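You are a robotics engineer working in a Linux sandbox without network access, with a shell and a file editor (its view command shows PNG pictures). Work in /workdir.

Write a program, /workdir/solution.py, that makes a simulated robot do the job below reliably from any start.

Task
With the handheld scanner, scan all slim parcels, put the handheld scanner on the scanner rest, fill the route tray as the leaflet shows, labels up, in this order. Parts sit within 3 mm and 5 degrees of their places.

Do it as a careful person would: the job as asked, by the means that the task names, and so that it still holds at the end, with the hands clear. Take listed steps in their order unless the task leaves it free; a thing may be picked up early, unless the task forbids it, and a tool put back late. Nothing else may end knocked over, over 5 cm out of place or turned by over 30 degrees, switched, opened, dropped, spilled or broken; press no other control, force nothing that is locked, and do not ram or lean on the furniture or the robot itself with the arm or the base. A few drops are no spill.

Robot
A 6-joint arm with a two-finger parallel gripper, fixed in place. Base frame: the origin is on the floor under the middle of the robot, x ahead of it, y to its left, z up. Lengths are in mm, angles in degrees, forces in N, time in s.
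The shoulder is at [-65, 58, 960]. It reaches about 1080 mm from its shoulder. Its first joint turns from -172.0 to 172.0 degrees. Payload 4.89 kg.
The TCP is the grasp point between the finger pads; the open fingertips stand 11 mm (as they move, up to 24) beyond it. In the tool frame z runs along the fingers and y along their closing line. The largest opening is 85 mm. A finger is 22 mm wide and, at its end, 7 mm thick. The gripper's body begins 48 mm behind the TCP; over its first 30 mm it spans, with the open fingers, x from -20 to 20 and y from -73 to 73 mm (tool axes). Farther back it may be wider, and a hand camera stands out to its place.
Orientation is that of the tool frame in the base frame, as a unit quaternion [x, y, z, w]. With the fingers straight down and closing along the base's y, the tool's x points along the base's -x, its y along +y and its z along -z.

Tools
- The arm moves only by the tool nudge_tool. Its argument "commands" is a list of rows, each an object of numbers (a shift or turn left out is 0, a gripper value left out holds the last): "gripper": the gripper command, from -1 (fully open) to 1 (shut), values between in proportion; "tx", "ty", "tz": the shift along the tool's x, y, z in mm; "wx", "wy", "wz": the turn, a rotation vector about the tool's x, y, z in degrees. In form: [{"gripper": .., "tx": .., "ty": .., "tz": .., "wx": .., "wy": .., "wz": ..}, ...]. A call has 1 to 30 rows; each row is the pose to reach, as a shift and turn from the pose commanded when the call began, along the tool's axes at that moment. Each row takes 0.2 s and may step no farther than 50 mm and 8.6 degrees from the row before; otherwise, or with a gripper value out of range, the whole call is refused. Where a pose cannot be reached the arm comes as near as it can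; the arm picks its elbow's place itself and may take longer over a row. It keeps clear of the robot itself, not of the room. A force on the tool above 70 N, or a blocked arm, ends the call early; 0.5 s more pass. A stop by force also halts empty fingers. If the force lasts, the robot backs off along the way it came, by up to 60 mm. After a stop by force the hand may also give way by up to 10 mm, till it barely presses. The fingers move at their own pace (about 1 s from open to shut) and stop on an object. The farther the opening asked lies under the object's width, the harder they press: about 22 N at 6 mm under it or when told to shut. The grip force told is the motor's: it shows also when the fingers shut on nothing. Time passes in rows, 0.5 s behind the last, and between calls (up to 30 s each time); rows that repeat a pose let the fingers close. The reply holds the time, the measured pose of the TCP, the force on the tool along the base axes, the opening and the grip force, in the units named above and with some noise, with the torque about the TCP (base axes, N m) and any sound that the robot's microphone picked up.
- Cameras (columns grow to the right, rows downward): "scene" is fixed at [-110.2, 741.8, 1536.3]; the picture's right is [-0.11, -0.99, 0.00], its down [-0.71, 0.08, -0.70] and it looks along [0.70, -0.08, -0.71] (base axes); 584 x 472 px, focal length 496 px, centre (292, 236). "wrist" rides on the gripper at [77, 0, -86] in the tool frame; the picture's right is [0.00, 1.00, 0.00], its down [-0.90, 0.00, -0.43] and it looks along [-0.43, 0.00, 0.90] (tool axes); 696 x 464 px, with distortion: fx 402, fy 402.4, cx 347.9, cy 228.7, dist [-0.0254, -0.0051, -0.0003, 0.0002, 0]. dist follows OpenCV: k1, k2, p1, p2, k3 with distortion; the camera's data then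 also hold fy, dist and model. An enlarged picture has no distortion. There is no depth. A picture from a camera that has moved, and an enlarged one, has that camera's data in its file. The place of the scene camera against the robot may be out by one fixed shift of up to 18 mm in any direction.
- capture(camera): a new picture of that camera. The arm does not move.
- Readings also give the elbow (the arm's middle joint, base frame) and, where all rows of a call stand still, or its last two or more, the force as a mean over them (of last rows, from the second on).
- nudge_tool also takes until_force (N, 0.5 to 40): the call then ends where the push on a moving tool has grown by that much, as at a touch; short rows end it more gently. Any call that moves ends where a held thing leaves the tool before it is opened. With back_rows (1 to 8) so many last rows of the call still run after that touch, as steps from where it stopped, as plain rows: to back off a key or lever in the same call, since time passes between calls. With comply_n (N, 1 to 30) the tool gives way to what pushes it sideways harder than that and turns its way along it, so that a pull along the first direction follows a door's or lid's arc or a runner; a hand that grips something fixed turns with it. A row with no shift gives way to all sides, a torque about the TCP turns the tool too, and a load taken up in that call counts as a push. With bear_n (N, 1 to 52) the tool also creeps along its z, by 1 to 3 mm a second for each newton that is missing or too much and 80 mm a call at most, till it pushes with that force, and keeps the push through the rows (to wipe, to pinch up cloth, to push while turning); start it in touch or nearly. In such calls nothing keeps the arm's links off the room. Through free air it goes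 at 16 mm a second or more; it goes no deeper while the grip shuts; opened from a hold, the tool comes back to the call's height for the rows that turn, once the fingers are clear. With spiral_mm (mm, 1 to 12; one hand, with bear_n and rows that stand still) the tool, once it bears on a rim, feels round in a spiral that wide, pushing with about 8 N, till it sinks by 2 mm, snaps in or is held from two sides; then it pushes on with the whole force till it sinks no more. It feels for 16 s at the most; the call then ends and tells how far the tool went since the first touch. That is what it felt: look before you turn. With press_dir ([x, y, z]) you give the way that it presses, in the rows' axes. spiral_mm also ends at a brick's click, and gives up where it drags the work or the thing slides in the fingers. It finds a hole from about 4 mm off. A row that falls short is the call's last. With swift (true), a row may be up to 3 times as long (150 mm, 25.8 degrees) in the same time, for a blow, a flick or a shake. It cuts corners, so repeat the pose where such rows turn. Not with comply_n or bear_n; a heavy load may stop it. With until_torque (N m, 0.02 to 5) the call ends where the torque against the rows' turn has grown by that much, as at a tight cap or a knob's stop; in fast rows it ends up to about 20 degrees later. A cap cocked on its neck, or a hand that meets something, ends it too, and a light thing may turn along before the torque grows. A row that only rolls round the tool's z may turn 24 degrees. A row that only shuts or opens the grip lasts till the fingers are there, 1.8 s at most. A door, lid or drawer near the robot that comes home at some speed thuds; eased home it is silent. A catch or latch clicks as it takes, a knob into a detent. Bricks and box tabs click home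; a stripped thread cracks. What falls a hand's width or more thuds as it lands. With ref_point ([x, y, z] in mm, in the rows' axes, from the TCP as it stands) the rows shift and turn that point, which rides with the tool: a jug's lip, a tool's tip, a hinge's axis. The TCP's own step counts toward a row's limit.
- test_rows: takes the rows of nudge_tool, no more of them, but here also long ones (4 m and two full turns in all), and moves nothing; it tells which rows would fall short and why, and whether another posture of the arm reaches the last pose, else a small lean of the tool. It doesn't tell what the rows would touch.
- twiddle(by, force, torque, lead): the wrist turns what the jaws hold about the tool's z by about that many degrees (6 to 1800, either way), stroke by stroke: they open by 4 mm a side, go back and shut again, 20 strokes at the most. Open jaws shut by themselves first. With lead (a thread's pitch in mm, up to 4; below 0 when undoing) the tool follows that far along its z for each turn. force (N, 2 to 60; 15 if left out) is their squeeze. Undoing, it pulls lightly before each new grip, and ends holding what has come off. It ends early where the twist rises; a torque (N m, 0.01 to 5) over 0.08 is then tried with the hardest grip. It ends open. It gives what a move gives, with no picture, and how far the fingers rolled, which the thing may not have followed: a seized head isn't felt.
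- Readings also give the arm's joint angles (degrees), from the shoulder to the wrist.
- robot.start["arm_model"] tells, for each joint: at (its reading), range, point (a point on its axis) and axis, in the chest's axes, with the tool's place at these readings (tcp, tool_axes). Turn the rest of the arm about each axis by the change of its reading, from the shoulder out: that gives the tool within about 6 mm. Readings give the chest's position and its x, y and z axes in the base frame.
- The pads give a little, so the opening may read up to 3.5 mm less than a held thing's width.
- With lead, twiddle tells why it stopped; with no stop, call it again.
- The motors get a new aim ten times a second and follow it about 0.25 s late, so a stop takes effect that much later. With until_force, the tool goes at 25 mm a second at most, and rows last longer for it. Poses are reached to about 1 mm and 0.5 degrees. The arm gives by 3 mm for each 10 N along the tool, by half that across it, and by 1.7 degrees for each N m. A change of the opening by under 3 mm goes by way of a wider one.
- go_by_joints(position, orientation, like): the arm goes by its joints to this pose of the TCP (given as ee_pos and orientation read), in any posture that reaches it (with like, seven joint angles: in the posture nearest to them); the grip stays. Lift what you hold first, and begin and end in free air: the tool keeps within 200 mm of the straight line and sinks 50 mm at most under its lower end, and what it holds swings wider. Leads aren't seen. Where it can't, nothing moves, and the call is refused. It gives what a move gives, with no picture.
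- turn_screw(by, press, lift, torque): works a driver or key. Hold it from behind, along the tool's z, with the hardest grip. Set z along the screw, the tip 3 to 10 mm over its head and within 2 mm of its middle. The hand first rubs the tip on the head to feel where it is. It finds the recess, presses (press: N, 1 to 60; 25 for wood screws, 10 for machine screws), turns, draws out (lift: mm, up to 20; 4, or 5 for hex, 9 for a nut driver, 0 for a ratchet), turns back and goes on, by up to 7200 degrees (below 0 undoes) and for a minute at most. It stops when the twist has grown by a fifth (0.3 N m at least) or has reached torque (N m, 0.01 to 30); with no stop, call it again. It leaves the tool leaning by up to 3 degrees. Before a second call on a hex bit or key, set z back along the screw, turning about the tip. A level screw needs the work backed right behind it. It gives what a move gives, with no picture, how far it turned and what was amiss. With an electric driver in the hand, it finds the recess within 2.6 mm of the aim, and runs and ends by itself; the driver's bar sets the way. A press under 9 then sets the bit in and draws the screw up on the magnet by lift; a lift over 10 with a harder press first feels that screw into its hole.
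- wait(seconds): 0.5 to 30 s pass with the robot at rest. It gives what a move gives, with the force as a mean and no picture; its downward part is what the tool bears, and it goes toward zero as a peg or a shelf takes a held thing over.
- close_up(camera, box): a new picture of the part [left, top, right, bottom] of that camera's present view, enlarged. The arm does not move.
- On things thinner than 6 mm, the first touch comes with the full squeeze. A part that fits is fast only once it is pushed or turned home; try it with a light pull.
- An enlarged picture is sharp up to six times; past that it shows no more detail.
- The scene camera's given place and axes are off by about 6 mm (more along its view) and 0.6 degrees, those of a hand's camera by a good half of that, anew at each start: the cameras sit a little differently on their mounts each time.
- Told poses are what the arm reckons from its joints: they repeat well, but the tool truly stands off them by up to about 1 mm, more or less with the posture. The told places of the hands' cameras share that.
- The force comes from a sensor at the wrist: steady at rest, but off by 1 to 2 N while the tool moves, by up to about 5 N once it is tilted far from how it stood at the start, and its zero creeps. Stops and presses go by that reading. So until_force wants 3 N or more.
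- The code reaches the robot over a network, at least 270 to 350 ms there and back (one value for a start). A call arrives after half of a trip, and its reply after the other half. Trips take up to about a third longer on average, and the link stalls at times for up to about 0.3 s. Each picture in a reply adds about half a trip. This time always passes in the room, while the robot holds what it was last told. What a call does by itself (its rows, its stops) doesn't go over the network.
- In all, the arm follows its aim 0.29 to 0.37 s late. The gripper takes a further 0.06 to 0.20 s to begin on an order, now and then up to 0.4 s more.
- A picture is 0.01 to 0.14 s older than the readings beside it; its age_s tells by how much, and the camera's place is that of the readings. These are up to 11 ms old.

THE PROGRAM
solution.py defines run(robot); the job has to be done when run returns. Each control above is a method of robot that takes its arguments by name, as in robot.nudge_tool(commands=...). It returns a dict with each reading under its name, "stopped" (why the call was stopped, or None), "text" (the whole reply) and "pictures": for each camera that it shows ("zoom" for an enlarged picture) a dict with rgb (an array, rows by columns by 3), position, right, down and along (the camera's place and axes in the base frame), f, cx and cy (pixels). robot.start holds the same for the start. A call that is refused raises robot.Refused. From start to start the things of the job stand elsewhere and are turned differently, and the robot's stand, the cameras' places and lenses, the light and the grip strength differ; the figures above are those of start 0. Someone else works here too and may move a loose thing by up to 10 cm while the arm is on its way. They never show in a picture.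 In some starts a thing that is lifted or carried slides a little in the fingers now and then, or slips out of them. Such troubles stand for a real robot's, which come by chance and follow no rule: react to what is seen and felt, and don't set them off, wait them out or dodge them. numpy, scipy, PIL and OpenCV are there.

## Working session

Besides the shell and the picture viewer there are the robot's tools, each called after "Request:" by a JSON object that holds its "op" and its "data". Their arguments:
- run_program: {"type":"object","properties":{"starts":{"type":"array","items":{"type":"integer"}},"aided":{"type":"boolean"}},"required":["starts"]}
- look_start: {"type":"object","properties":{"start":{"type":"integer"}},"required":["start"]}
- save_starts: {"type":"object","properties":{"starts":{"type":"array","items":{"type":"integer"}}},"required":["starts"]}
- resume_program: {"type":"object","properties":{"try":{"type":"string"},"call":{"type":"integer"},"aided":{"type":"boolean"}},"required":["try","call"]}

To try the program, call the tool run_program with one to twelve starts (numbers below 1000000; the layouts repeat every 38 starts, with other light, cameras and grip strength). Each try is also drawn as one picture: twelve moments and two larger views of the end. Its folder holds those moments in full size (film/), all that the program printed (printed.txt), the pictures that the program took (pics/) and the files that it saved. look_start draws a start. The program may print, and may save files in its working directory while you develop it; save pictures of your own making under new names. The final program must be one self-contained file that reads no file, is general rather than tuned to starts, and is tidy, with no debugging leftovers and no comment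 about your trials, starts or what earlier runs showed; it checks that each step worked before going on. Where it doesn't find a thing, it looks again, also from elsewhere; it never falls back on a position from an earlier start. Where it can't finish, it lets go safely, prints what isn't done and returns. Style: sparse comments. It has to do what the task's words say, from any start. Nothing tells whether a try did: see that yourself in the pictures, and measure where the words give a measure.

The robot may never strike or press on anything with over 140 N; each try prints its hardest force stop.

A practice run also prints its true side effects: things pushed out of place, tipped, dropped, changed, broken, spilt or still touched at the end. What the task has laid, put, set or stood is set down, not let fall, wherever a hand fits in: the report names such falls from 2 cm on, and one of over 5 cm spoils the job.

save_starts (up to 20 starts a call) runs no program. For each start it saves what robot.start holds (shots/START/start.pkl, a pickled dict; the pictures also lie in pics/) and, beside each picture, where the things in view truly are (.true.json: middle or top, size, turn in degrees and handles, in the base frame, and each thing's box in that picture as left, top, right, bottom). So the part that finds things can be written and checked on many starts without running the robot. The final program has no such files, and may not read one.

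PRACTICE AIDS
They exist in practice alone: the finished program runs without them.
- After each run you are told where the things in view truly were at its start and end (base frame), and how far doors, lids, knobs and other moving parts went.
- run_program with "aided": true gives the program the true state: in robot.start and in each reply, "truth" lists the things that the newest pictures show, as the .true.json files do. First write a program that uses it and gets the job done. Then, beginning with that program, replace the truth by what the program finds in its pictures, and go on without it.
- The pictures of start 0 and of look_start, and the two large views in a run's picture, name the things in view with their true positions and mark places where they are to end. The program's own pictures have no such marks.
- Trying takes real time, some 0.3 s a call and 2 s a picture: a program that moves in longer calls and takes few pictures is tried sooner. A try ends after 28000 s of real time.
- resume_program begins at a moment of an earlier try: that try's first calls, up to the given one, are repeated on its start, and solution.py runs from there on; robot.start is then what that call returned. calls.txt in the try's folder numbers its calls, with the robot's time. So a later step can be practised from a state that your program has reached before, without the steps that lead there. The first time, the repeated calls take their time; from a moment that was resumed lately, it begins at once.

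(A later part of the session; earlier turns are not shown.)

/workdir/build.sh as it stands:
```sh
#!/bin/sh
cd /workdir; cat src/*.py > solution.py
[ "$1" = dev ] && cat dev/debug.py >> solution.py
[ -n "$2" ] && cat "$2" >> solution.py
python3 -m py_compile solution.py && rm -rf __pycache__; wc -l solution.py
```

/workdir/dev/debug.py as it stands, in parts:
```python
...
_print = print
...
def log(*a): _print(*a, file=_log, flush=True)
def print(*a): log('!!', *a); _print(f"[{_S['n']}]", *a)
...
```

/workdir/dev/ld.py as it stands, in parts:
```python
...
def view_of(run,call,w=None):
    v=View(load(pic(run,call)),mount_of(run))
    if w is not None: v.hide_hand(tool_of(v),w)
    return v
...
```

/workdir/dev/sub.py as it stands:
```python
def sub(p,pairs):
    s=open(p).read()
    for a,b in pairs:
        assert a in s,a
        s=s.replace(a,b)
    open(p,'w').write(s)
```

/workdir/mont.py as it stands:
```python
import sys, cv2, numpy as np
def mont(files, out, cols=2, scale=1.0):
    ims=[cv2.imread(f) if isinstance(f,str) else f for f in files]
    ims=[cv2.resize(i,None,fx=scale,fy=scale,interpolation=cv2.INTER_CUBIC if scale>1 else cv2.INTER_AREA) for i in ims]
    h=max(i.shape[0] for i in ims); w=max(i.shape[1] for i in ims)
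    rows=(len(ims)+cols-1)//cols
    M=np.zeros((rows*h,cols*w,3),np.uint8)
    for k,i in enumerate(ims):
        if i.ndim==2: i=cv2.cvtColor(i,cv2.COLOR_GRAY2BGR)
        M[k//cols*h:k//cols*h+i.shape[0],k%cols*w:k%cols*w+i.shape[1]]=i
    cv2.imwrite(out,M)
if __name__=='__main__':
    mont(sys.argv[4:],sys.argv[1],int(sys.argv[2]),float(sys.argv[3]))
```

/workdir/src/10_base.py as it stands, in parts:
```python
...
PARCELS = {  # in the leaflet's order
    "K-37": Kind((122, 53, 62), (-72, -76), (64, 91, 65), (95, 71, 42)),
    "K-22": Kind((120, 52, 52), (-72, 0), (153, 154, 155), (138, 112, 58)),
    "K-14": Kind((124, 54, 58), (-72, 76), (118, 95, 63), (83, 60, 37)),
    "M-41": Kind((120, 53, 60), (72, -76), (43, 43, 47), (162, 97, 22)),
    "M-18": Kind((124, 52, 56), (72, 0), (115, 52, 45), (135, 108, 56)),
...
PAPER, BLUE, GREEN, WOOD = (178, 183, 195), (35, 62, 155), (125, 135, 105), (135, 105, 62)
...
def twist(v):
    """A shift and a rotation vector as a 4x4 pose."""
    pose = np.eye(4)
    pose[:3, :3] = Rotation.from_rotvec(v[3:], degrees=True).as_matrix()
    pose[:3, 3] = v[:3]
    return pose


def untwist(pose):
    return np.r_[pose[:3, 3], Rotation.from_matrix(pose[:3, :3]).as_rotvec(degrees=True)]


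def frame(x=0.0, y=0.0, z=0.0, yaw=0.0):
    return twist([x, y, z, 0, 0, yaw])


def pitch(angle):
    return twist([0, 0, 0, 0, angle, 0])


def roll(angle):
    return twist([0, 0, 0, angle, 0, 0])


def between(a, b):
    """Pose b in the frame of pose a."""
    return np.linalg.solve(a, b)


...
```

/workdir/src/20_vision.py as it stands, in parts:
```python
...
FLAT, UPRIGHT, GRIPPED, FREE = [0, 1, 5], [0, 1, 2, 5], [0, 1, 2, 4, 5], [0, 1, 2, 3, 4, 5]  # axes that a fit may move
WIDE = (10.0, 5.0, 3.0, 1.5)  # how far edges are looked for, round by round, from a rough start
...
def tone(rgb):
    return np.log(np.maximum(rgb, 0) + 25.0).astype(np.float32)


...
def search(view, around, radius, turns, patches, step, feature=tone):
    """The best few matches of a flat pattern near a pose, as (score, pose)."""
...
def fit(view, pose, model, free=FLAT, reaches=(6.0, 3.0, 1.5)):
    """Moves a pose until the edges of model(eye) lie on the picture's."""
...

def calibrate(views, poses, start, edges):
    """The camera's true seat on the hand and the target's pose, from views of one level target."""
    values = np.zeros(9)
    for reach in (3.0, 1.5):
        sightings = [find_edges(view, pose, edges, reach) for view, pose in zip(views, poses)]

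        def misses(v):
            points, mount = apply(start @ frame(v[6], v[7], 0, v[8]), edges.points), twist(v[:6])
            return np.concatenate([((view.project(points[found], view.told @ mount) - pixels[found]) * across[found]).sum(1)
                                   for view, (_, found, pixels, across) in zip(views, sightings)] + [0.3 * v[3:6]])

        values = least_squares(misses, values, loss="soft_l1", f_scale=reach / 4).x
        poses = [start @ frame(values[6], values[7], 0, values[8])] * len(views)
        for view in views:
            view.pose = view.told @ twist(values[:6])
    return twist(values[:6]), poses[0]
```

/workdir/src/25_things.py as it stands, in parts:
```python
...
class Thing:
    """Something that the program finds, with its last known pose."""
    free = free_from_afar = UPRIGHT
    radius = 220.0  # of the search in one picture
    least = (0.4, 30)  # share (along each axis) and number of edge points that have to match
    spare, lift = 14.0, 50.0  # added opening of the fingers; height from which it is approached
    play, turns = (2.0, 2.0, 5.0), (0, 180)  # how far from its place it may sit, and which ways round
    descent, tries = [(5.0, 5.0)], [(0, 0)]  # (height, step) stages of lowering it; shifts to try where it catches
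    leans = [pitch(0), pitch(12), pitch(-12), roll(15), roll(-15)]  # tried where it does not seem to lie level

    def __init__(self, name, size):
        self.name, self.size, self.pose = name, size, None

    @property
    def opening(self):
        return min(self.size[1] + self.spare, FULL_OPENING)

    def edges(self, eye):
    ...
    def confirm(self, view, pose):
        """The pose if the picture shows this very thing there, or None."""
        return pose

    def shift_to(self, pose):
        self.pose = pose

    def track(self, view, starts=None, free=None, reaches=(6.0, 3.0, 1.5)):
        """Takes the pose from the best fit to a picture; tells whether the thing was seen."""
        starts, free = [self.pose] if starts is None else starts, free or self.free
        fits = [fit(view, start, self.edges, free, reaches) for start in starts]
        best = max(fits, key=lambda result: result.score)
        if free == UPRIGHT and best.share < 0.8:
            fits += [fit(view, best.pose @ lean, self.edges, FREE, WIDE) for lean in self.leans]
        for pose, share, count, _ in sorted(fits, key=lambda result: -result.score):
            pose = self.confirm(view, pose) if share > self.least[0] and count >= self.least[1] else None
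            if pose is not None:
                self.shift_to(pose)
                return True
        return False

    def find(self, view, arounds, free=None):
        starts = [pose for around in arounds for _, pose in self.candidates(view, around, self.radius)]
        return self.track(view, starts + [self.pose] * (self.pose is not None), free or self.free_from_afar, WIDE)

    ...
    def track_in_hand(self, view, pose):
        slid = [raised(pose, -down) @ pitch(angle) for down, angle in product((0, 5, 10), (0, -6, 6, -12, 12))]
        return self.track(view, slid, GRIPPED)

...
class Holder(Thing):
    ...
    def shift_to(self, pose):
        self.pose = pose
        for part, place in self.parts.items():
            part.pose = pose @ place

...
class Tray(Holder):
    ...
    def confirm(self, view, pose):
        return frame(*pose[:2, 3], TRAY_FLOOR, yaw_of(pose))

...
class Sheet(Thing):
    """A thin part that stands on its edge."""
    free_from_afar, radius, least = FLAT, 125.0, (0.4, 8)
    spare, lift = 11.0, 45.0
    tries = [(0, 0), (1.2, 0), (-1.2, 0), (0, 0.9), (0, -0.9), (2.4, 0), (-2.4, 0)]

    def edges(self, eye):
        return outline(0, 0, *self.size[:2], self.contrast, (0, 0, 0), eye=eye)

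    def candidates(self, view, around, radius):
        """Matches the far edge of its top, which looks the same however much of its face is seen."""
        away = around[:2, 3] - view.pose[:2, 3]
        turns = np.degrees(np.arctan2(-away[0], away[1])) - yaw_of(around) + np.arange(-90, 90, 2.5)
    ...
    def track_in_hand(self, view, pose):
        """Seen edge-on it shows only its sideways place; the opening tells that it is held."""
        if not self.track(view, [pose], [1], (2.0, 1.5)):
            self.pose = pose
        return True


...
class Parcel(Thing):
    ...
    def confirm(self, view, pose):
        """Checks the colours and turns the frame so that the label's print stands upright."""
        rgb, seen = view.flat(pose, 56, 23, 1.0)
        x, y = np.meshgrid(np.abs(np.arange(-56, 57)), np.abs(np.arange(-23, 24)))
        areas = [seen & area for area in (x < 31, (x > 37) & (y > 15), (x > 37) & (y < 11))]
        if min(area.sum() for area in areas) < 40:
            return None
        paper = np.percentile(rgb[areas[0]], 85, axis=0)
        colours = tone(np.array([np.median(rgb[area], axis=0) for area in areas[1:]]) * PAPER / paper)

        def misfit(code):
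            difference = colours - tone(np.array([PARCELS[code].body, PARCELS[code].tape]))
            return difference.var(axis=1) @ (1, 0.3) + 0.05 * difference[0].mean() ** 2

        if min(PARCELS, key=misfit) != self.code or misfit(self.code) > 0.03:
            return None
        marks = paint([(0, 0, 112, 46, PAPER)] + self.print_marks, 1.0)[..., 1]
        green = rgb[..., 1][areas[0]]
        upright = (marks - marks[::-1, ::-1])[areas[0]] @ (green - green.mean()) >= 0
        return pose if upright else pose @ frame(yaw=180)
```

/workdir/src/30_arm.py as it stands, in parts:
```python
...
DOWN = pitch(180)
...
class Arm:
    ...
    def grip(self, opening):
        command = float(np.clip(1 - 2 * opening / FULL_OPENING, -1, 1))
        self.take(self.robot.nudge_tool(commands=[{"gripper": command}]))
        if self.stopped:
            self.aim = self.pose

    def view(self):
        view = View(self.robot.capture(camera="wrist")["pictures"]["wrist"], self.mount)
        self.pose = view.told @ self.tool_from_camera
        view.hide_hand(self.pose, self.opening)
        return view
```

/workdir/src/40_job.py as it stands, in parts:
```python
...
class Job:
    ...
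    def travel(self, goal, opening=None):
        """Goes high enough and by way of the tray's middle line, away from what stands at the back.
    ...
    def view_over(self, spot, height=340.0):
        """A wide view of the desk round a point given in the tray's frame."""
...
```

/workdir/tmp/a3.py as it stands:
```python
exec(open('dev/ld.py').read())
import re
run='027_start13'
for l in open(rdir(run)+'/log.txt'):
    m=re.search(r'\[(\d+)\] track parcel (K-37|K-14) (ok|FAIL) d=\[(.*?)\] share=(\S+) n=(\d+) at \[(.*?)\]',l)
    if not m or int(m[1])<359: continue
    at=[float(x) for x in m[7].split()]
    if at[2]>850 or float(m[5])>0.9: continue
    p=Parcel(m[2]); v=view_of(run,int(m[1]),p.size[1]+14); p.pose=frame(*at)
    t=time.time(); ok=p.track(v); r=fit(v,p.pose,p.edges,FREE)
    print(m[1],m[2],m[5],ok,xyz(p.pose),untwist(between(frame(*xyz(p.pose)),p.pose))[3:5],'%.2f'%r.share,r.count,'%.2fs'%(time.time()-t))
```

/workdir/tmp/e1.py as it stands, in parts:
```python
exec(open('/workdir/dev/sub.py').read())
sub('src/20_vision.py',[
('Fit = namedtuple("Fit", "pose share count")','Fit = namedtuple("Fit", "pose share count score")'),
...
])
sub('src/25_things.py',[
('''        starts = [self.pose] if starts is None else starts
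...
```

View /workdir/tmp/m1.png

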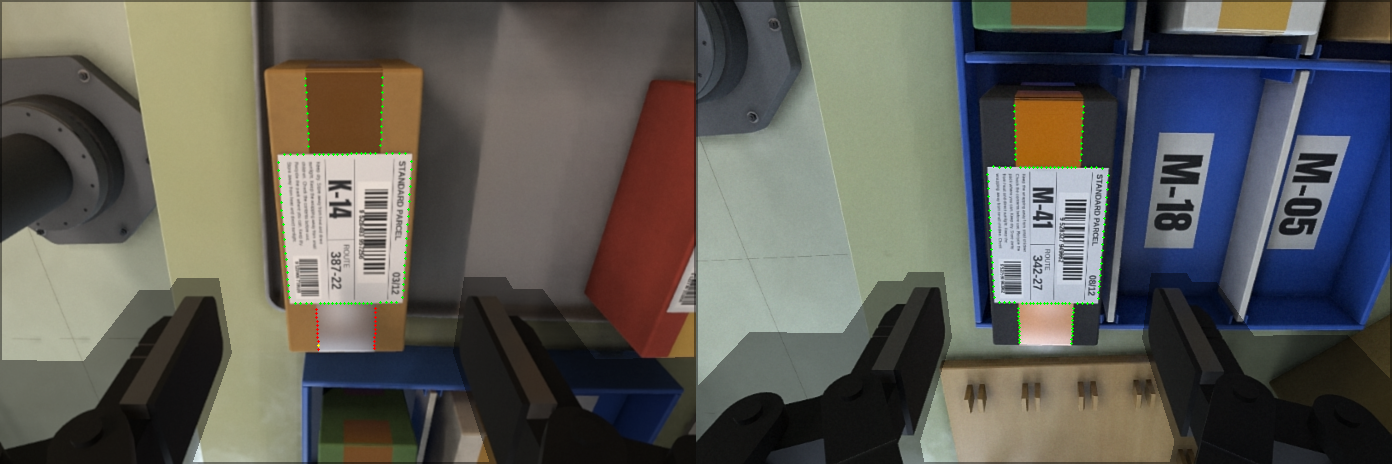

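```bash
cd /workdir && cat > tmp/e2.py <<'E'
exec(open('/workdir/dev/sub.py').read())
sub('src/25_things.py',[
('''        fits = [fit(view, start, self.edges, free, reaches) for start in starts]
        best = max(fits, key=lambda result: result.score)
        if free == UPRIGHT and best.share < 0.8:
            fits += [fit(view, best.pose @ lean, self.edges, FREE, WIDE) for lean in self.leans]
        for pose, share, count, _ in sorted(fits, key=lambda result: -result.score):
''','''        fits = ranked(fit(view, start, self.edges, free, reaches) for start in starts)
        if free == UPRIGHT:
            fits[:4] = [self.try_leans(view, result) for result in fits[:4]]
        for pose, share, count, _ in ranked(fits):
'''),
('''    def find(self, view, arounds, free=None):
''','''    def try_leans(self, view, level):
        """Tries a poor match again with the thing lying askew."""
        leans = self.leans if 0.15 < level.share < 0.65 else []
        fits = ranked(fit(view, level.pose @ lean, self.edges, FREE, WIDE) for lean in leans)
        return fits[0] if fits and fits[0].score > level.score + 20 else level

    def find(self, view, arounds, free=None):
'''),
('''    least = (0.4, 30)  # share''','''    least = (0.55, 30)  # share'''),
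('''    leans = [pitch(0), pitch(12), pitch(-12), roll(15), roll(-15)]  # tried where it does not seem to lie level
''','''    leans = [pitch(0), pitch(12), pitch(-12), roll(15), roll(-15)]
'''),
('''    spare, lift = 11.0, 45.0
''','''    spare, lift, leans = 11.0, 45.0, []
'''),
('''        colours = tone(np.array([np.median(rgb[area], axis=0) for area in areas[1:]]) * PAPER / paper)
''','''        colours = tone(np.array([np.median(rgb[areas[1]], 0), np.percentile(rgb[areas[2]], 25, 0)]) * PAPER / paper)
'''),
('''            return difference.var(axis=1) @ (1, 0.3) + 0.05 * difference[0].mean() ** 2
''','''            return difference[0].var() + 0.05 * difference[0].mean() ** 2 + min(0.3 * difference[1].var(), 0.015)
'''),
])
sub('src/20_vision.py',[
('''def calibrate(views''','''def ranked(fits):
    return sorted(fits, key=lambda result: -result.score)


def calibrate(views''')])
E
python3 tmp/e2.py; cat > dev/parceltest.py <<'E'
# re-tracks every logged parcel sighting from its logged pose; prints misfits of own/other codes
exec(open('/workdir/dev/ld.py').read())
import re
own=[];oth=[];bad=0;n=0
for D in sorted(glob.glob('/workdir/runs/'+sys.argv[1])):
    r=D.split('/')[-1]; w=None
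    for l in open(D+'/log.txt'):
        m=re.search(r'\[(\d+)\] track parcel (\S+) (ok|FAIL) d=\[(.*?)\] share=(\S+) n=(\d+) at \[(.*?)\]',l)
        if not m or float(m[5])<.65: continue
        c=int(m[1]); at=[float(x) for x in m[7].split()]; held=at[2]>850
        p=Parcel(m[2]); v=view_of(r,c,p.size[1]+(0 if held else 14)); p.pose=frame(*at)
        ok=p.track_in_hand(v,p.pose) if held else p.track(v); n+=1
        d=untwist(between(frame(*at),p.pose))
        if ok!=(m[3]=='ok') or np.abs(d).max()>2: print(r,c,m[2],m[3],m[5],'->',ok,d)
        for code in PARCELS:
            if code!=m[2] and m[3]=='ok' and Parcel(code).confirm(v,p.pose) is not None: print('CONFUSED',r,c,m[2],code)
print(n)
E
python3 dev/parceltest.py '02[67]_*' 2>&1 | tail -40; python3 tmp/a3.py | awk '{ if ($0 !~ /-1[345]\.[0-9 ]*\] (0\.[89]|1\.0)/) print }'
```

```text
026_start10 16 K-22 ok 0.75 -> True [ -1.38   6.2  -10.3    0.    -0.    -0.12]
026_start10 16 M-41 ok 1.00 -> True [  0.02  -0.03  -0.02   0.     0.   180.  ]
026_start12 16 K-22 ok 0.78 -> True [-0.51  0.89 -2.15  0.   -0.    0.26]
026_start12 16 K-14 ok 0.91 -> True [  -0.02    0.03   -0.01   -0.     -0.   -180.  ]
026_start12 16 M-41 ok 1.00 -> True [ -0.02   0.02   0.02   0.     0.   180.  ]
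026_start12 392 K-22 ok 0.68 -> False [-0.  0.  0.  0. -0.  0.]
026_start15 16 K-37 ok 1.00 -> True [ -0.02  -0.01  -0.02   0.     0.   180.  ]
026_start15 16 K-22 ok 0.75 -> True [-0.57  1.15 -2.38  0.   -0.   -0.14]
026_start15 16 M-41 ok 1.00 -> True [ -0.03  -0.01   0.01   0.     0.   180.  ]
026_start2 16 K-37 ok 1.00 -> True [  0.02  -0.03   0.     0.     0.   180.  ]
026_start2 16 K-22 ok 0.75 -> True [-1.26  5.96 -9.85  0.   -0.   -0.11]
026_start2 16 M-41 ok 1.00 -> True [  0.01  -0.03  -0.03   0.     0.   180.  ]
027_start0 16 K-37 ok 1.00 -> True [  -0.01   -0.02   -0.     -0.     -0.   -180.  ]
027_start0 16 K-22 ok 0.95 -> True [ 0.54 -1.87  2.58  0.   -0.    0.06]
027_start0 16 M-41 ok 1.00 -> True [  -0.01   -0.02   -0.02   -0.     -0.   -180.  ]
027_start0 459 K-37 ok 1.00 -> True [ 0.54 -0.56  2.66  0.   -0.   -0.01]
027_start0 459 K-14 ok 1.00 -> True [ 0.8  -2.53  4.09  0.   -0.    0.01]
027_start0 459 M-41 ok 1.00 -> True [-0.62 -0.8   3.49  0.   -0.   -0.03]
027_start0 459 M-18 ok 0.99 -> True [-0.66 -1.55  3.58  0.   -0.    0.02]
027_start0 459 M-05 ok 0.97 -> True [-0.87 -2.72  4.66  0.   -0.   -0.06]
027_start11 16 K-37 ok 1.00 -> True [  0.03  -0.02  -0.     0.     0.   179.99]
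027_start11 16 M-41 ok 1.00 -> True [  0.02  -0.01  -0.     0.     0.   179.99]
027_start12 16 K-14 ok 0.91 -> True [  0.03  -0.01   0.01   0.     0.   180.  ]
027_start12 16 M-41 ok 1.00 -> True [   0.03   -0.01   -0.02   -0.     -0.   -180.  ]
027_start12 428 M-41 FAIL 1.00 -> True [-0.   -0.02 -0.    0.   -0.    0.  ]
027_start12 435 M-41 FAIL 1.00 -> True [-0.01 -0.01 -0.01  0.   -0.   -0.  ]
027_start12 489 M-05 ok 1.00 -> True [-0.49 -1.74  2.84  0.   -0.    0.03]
027_start13 17 K-37 ok 1.00 -> True [   0.01    0.      0.01   -0.     -0.   -180.  ]
027_start13 17 M-41 ok 1.00 -> True [   0.01   -0.01   -0.01   -0.     -0.   -180.  ]
027_start13 543 K-14 ok 0.69 -> True [-0.75 -0.49  4.7   0.03 -0.36 -0.6 ]
027_start8 16 K-37 ok 1.00 -> True [ -0.    -0.     0.     0.     0.   179.99]
027_start8 16 M-41 ok 1.00 -> True [ -0.01   0.01   0.     0.     0.   179.99]
027_start8 470 M-05 ok 1.00 -> True [-0.53 -1.66  2.81  0.   -0.    0.05]
027_start9 17 K-37 ok 1.00 -> True [ -0.01  -0.02  -0.01   0.     0.   180.  ]
027_start9 17 M-41 ok 1.00 -> True [  -0.01   -0.03   -0.01   -0.     -0.   -180.  ]
027_start9 458 K-14 ok 1.00 -> True [ 0.5  -1.57  2.51  0.   -0.   -0.03]
027_start9 458 M-41 ok 1.00 -> True [-0.51 -0.66  2.8   0.   -0.    0.01]
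027_start9 458 M-18 ok 0.96 -> True [-0.41 -0.94  2.23  0.   -0.    0.01]
027_start9 458 M-05 ok 1.00 -> True [-0.43 -2.34  3.77  0.   -0.   -0.08]
709
535 K-14 0.74 True [349.78 602.31 812.47 -45.72] [ 0. -0.] 0.74 106 0.03s
585 K-14 0.76 False [540.55 528.55 810.09 -48.5 ] [ 0. -0.] 0.74 106 0.03s
587 K-14 0.76 False [540.57 528.19 810.65 -48.43] [ 0. -0.] 0.74 106 0.03s
600 K-14 0.76 False [541.02 528.1  810.68 -48.55] [ 0. -0.] 0.87 117 0.03s
613 K-14 0.76 False [540.9  528.03 810.56 -48.56] [ 0. -0.] 0.74 106 0.03s
626 K-14 0.76 False [540.59 528.32 810.33 -48.55] [ 0. -0.] 0.80 111 0.03s
636 K-14 0.76 False [540.66 528.22 811.09 -48.51] [ 0. -0.] 0.82 113 0.03s
638 K-14 0.00 False [249.87 715.27 811.45 -51.78] [ 0. -0.] 1.00 110 0.03s
659 K-14 0.76 False [540.71 528.29 810.96 -48.59] [ 0. -0.] 0.74 106 0.03s
665 K-14 0.00 False [249.45 714.08 812.49 -51.7 ] [ 0. -0.] 0.99 127 0.03s
671 K-14 0.00 False [704.92 261.94 848.35 -54.19] [ 0. -0.] 0.31 45 0.22s
683 K-14 0.41 True [600.19 580.09 820.68 127.57] [-6.12 -4.92] 0.63 53 0.40s
698 K-14 0.18 False [594.95 582.79 814.73 -52.4 ] [ 0. -0.] 0.57 80 0.32s
703 K-14 0.76 False [540.61 528.39 810.28 -48.66] [ 0. -0.] 0.80 111 0.03s
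705 K-14 0.40 False [604.   589.32 799.91 -49.78] [ 0. -0.] 0.49 84 0.15s
709 K-14 0.36 False [603.54 584.37 788.14 -51.12] [ 0. -0.] 0.39 56 0.33s
```

```bash
cd /workdir
./lg 027_start11 290 345 | cut -c1-170; grep calibrate_camera runs/027_start11/log.txt; sed -n 328,340p runs/027_start11/calls.txt | cut -c1-250; ./lg 024_start1 300 315 | cut -c1-170
```

```text
 [290] feel step 5.0 left [-0.1 -0.08 -0.17] F=[-0.4 -0.3 0.9] w=14.8
 [291] track divider 4 ok d=[ 0.14 0.06 0. 0. -0. -0.08] share=1.00 n=81 at [814.11 211.86 788.24 -53.99]
 [292] shut w=4.0 f=29.9
 [293 t=563] STOP row 7: the held thing left the tool; the F=[-0.6 -0.2 0.9] at [840.8 175.5 860. ] w=0.0
!! divider 4: the arm stopped short (row 7: the held thing left the tool; the commanded pose is now the measured one)
 [294] shut w=0.0 f=26.9
 [297] track divider 4 ok d=[ 0.5 -0.13 0. 0. -0. 1.32] share=0.50 n=47 at [816.18 211.2 784. -53.89]
 [297 t=571] choose: divider 4 grip [45.36 0. 17.73] z [-0.34 0. -0.94] x -0.9 place [ 72. -38. 30. 0. 0. 0.]
 [300] feel step 5.0 left [-0.31 0.55 -0.33] F=[-0.4 -0.2 0.6] w=15.2
 [301] track stand FAIL d=[ 0.17 -0.73 0. 0. -0. 0.13] share=0.16 n=102 at [816.6 139.43 758. -53.7 ]
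 [301] track divider 4 ok d=[ 0.05 -1.93 4.13 0. -0. 0.12] share=1.00 n=94 at [814.65 210.02 788.13 -53.76]
 [305] feel step 5.0 left [-0.56 -0.13 0.24] F=[-0.2 -0.6 0.9] w=15.2
 [306] track divider 4 ok d=[-0.02 -0.38 0. 0. -0. -0.09] share=1.00 n=83 at [814.33 209.81 788.13 -53.85]
 [307] shut w=4.0 f=29.9
 [309] track divider 4 ok d=[-0. 0. 0. -0. -0. 0.] share=1.00 n=52 at [814.12 209.52 847.83 -53.52]
 [311] feel step 5.0 left [ 0.63 -0.02 -0.15] F=[-0.3 -0.3 0.4] w=4.0
 [312] track divider 4 ok d=[-0. -0.06 0. 0. 0. -0. ] share=0.98 n=51 at [644.72 359. 846.14 -48.67]
 [312] track route tray ok d=[-0.04 -0.08 0. 0. -0. -0.06] share=0.85 n=261 at [625.17 438.4 756. -48.69]
 [316] feel step 4.0 left [0. 0.63 0.15] F=[-0.5 -0.1 0.5] w=4.0
 [317] feel step 1.0 left [-0.1 0.63 0.15] F=[-0.6 -0.1 0.5] w=4.0
 [318 t=615] STOP row 14: touch F=[-0.8 -0.4 1. ] at [674.5 325.2 802.9] w=4.0
 [318] feel step 2.0 left [ 0.5 -0.17 5.15] F=[-0.8 -0.4 1. ] w=4.0
 [321] track route tray ok d=[-0.21 -0.17 0. 0. -0. -0.01] share=0.93 n=359 at [624.91 438.44 756. -48.69]
 [321] track divider 4 ok d=[ 0.22 -0.09 -0.44 0. -0. -0.04] share=1.00 n=94 at [643.97 359.05 785.56 -48.74]
 [321 t=618] sits: divider 4 True [ 0.22 -0.09 -0.44 0. -0. -0.04]
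 [323] track route tray ok d=[-0.61 0.54 0. 0. -0. 0.01] share=0.93 n=642 at [624.91 439.26 756. -48.68]
 [323] track divider 1 ok d=[ 0.14 0.48 0. 0. -0. -0.01] share=1.00 n=47 at [606.6 518.54 785.36 -48.66]
 [323 t=624] sits: divider 1 True [ 0.37 0.6 -0.64 0. -0. 0.02]
 [323] track divider 2 ok d=[ 0.29 0.28 0. 0. -0. -0.06] share=1.00 n=47 at [549.46 468.01 785.46 -48.62]
 [323 t=624] sits: divider 2 True [ 0.59 0.32 -0.54 0. -0. 0.06]
 [323] track divider 3 ok d=[ 0.04 0.28 0. 0. -0. -0.09] share=1.00 n=50 at [701.37 410.33 785.5 -48.72]
 [323 t=624] sits: divider 3 True [ 0.21 0.32 -0.5 0. -0. -0.04]
 [323] track divider 4 ok d=[ 0.24 0.12 0. 0. -0. -0.12] share=1.00 n=50 at [644.24 359.76 785.56 -48.84]
 [323 t=624] sits: divider 4 True [ 0.47 0.02 -0.44 0. -0. -0.16]
 [323 t=624] choose: route card grip [8.35 0. 4.7 ] z [-0.34 0. -0.94] x -0.9 place [ 0. 121. 80. 0. 0. 0.]
 [326] track stand ok d=[ 0.03 -0.19 0. 0. -0. 0.18] share=0.79 n=183 at [816.95 139.86 758. -53.65]
 [326] track route card ok d=[ 0.33 -0.61 -0.83 0. -0. -0.26] share=0.98 n=47 at [845.52 234.97 832.87 -53.91]
 [329] feel step 5.0 left [-0.14 -0.02 0.43] F=[ 0. -0.4 0.5] w=14.0
 [330] track route card ok d=[ 0.1 -0.11 0. 0. -0. 0.13] share=1.00 n=27 at [845.49 234.82 832.87 -53.78]
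 [331] shut w=2.5 f=28.4
 [333] track route card ok d=[-0. -0.41 0. 0. 0. -0. ] share=1.00 n=15 at [844.33 234.57 877.56 -53.53]
 [334 t=645] STOP row 13: the held thing left the tool; the F=[-1.7 0.7 1.9] at [672.2 385.1 922.5] w=0.0
!! route card: the arm stopped short (row 13: the held thing left the tool; the commanded pose is now the measured one)
 [335] shut w=0.0 f=26.8
 [338] track route card FAIL d=[-3.4 -5.1 -0. 0. -0. 0.9] share=0.50 n=17 at [662.18 388.27 916.46 -49.01]
 [340] track route card FAIL d=[-4.83 8. -0. 0. -0. 0.76] share=0.62 n=16 at [671.27 397.8 916.4 -49.15]
!! route card: the route card was not found
  [13 t=32] calibrate_camera: [-3.18 -0.11 -1.02 -0.27  0.11 -0.19] tray [625.33 438.27 756.   -48.65]
328 634.4 s nudge_tool
329 637.3 s nudge_tool
330 637.5 s capture
331 639.2 s nudge_tool
332 641.3 s nudge_tool
333 641.6 s capture
334 645.0 s nudge_tool
335 646.1 s nudge_tool
336 648.4 s nudge_tool
337 653.2 s nudge_tool
338 653.5 s capture
339 657.4 s nudge_tool
340 657.7 s capture
 [302] track stand ok d=[-0.18 0.37 0. 0. -0. -0.05] share=0.88 n=169 at [760.58 205.41 758. -49.97]
 [302] track route card ok d=[-0.13 -0.56 -0.72 0. -0. -0.1 ] share=1.00 n=27 at [782.73 302.54 832.98 -50.07]
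 [306] feel step 5.0 left [-0.39 0.46 -0.28] F=[-0.4 -0.2 -0.9] w=14.0
 [307] track route card ok d=[ 0.09 0.04 0. 0. -0. 0.09] share=1.00 n=27 at [782.82 302.5 832.98 -49.98]
 [308] shut w=2.3 f=26.5
 [311 t=627] STOP row 19: the held thing left the tool; the F=[-0.1 -0.1 -0.2] at [641.4 507. 922.5] w=0.0
!! route card: the arm stopped short (row 19: the held thing left the tool; the commanded pose is now the measured one)
 [312] shut w=0.0 f=25.4
 [315] track route tray ok d=[ 0.12 0.31 0. 0. -0. 0.18] share=0.94 n=636 at [591. 473.84 756. -48.66]
 [315 t=635] choose: route card grip [8.35 0. 4.7 ] z [-0.34 0. -0.94] x -0.9 place [ 0. 121. 80. 0. 0. 0.]
```

```bash
cd /workdir && cat > dev/x_card.py <<'E'
def _job(robot, mount, tray, stand=None):
    st = dict(robot.start)
    if 'pictures' not in st or 'wrist' not in st['pictures']:
        st['pictures'] = robot.capture(camera='wrist')['pictures']
    class R:
        start = st; Refused = robot.Refused
        def __getattr__(s, n): return getattr(robot, n)
    j = Job(R()); j.arm.mount = twist(mount); j.tray.pose = frame(*tray)
    if stand: j.stand.shift_to(frame(*stand))
    return j
def run(robot):
    j = _job(robot, [-3.18, -0.11, -1.02, -0.27, 0.11, -0.19], (624.91, 439.26, 756, -48.68))
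    arm = j.arm
    arm.grip(85)
    j.view_over((72, 0), 300)
    r = robot.capture(camera='wrist')
    _print([t for t in r['truth'] if 'card' in str(t)])
    j.travel(j.tray.pose @ frame(72, 0, 100, 90) @ DOWN); j.arm.view()
    j.travel(j.tray.pose @ frame(72, 0, 100, 0) @ DOWN); j.arm.view()
E
./build.sh dev dev/x_card.py
```

```text
1277 solution.py
```

Request:
{"op": "resume_program", "data": {"try": "027_start11", "call": 335, "aided": true}}

```text
start 11: the program ran to its end; ended at 664 s after 9 calls; force stops 0; side effects: none; picture: runs/028_start11/film.png
truly, at the start (base frame, mm): handheld scanner middle [857.0, 56.0, 820.0], turned -54.0 degrees; scanner rest top [857.0, 57.0, 810.0], turned -54.0 degrees; slim parcel middle [386.0, 566.0, 783.0], turned -46.0 degrees; slim parcel middle [415.0, 794.0, 780.0], turned -51.0 degrees; slim parcel middle [450.0, 623.0, 785.0], turned 129.0 degrees; slim parcel middle [285.0, 681.0, 781.0], turned -52.0 degrees; slim parcel middle [515.0, 680.0, 782.0], turned -47.0 degrees; slim parcel middle [350.0, 737.0, 784.0], turned 134.0 degrees; white divider middle [718.0, 141.0, 774.0], turned -54.0 degrees; white divider middle [750.0, 165.0, 774.0], turned -54.0 degrees; white divider middle [782.0, 188.0, 774.0], turned -54.0 degrees; white divider middle [815.0, 212.0, 774.0], turned -54.0 degrees; orange route card middle [847.0, 235.0, 796.0], turned -54.0 degrees; front scan key middle [809.0, 22.0, 829.0], slid to -0.0 (shut 0.0, open 1.0); left scan key middle [845.0, 94.0, 820.0], slid to -0.0 (shut 0.0, open 1.0); right scan key middle [889.0, 33.0, 820.0], slid to -0.0 (shut 0.0, open 1.0)
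truly, at the end (base frame, mm): handheld scanner middle [857.0, 58.0, 820.0], turned -54.0 degrees; scanner rest top [857.0, 56.0, 810.0], turned -54.0 degrees; slim parcel middle [386.0, 566.0, 783.0], turned -46.0 degrees; slim parcel middle [450.0, 623.0, 785.0], turned 129.0 degrees; slim parcel middle [285.0, 681.0, 781.0], turned -52.0 degrees; slim parcel middle [515.0, 680.0, 782.0], turned -47.0 degrees; white divider middle [607.0, 517.0, 771.0], turned -49.0 degrees; white divider middle [550.0, 467.0, 771.0], turned -49.0 degrees; white divider middle [702.0, 409.0, 771.0], turned -49.0 degrees; white divider middle [644.0, 358.0, 771.0], turned -49.0 degrees; orange route card middle [659.0, 400.0, 765.0], turned 131.0 degrees; blue route tray middle [630.0, 441.0, 768.0], turned -49.0 degrees; long parcel middle [915.0, 444.0, 787.0], turned -7.0 degrees; wooden parts stand middle [817.0, 139.0, 780.0], turned -54.0 degrees; route leaflet middle [696.0, 760.0, 883.0], turned -49.0 degrees; square parcel middle [1039.0, 298.0, 839.0], turned -15.0 degrees
truly, parts that move: front scan key slides from 0 (shut) to 1 (open) mm: -0 at the start, -0 to -0 on the way, -0 at the end; left scan key slides from 0 (shut) to 1 (open) mm: -0 at the start, -0 to 1.3 on the way, -0 at the end; right scan key slides from 0 (shut) to 1 (open) mm: -0 at the start, -0 to 1.3 on the way, -0 at the end
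[{'name': 'orange route card', 'centre': [659.0, 400.0, 765.0], 'size': [70.0, 3.0, 75.0], 'yaw': 131.0, 'tilt': 102, 'foot_top_z': [756.0, 775.0]}]
```

```bash
cd /workdir && ls runs/028_start11 runs/028_start11/pics | tail -20 && python3 mont.py tmp/m1.png 3 0.8 $(ls runs/028_start11/pics/*_wrist.png | tail -3)
```

```text
runs/028_start11:
calls.txt
film
film.png
log.txt
pics
printed.txt
solution.py

runs/028_start11/pics:
382_wrist.json
382_wrist.png
385_wrist.json
385_wrist.png
386_wrist.json
386_wrist.png
388_wrist.json
388_wrist.png
390_wrist.json
390_wrist.png
```

View /workdir/tmp/m1.png

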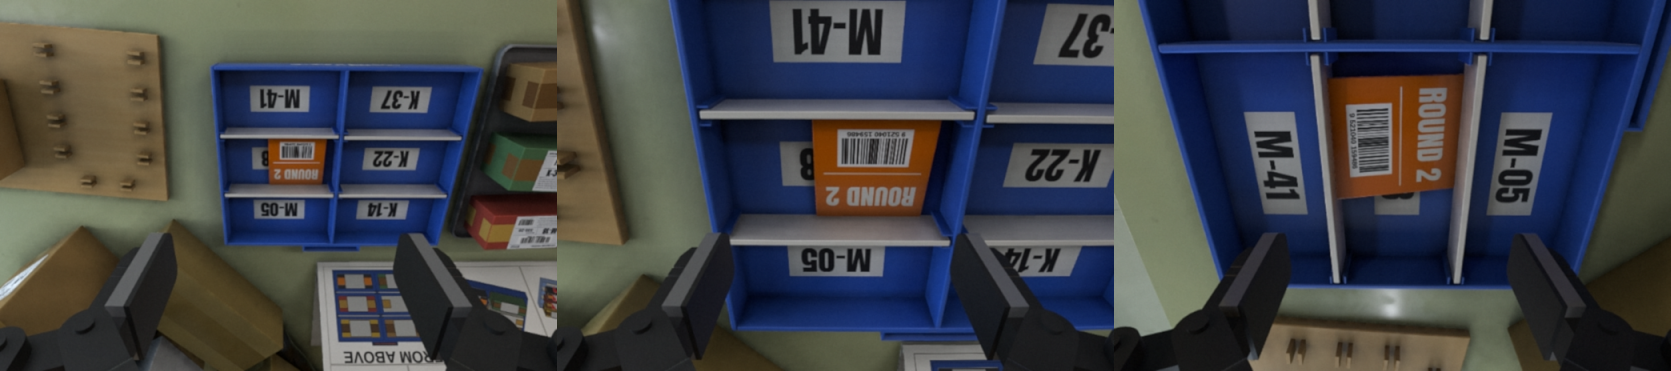

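```bash
cd /workdir && ./build.sh dev
```

```text
1258 solution.py
```

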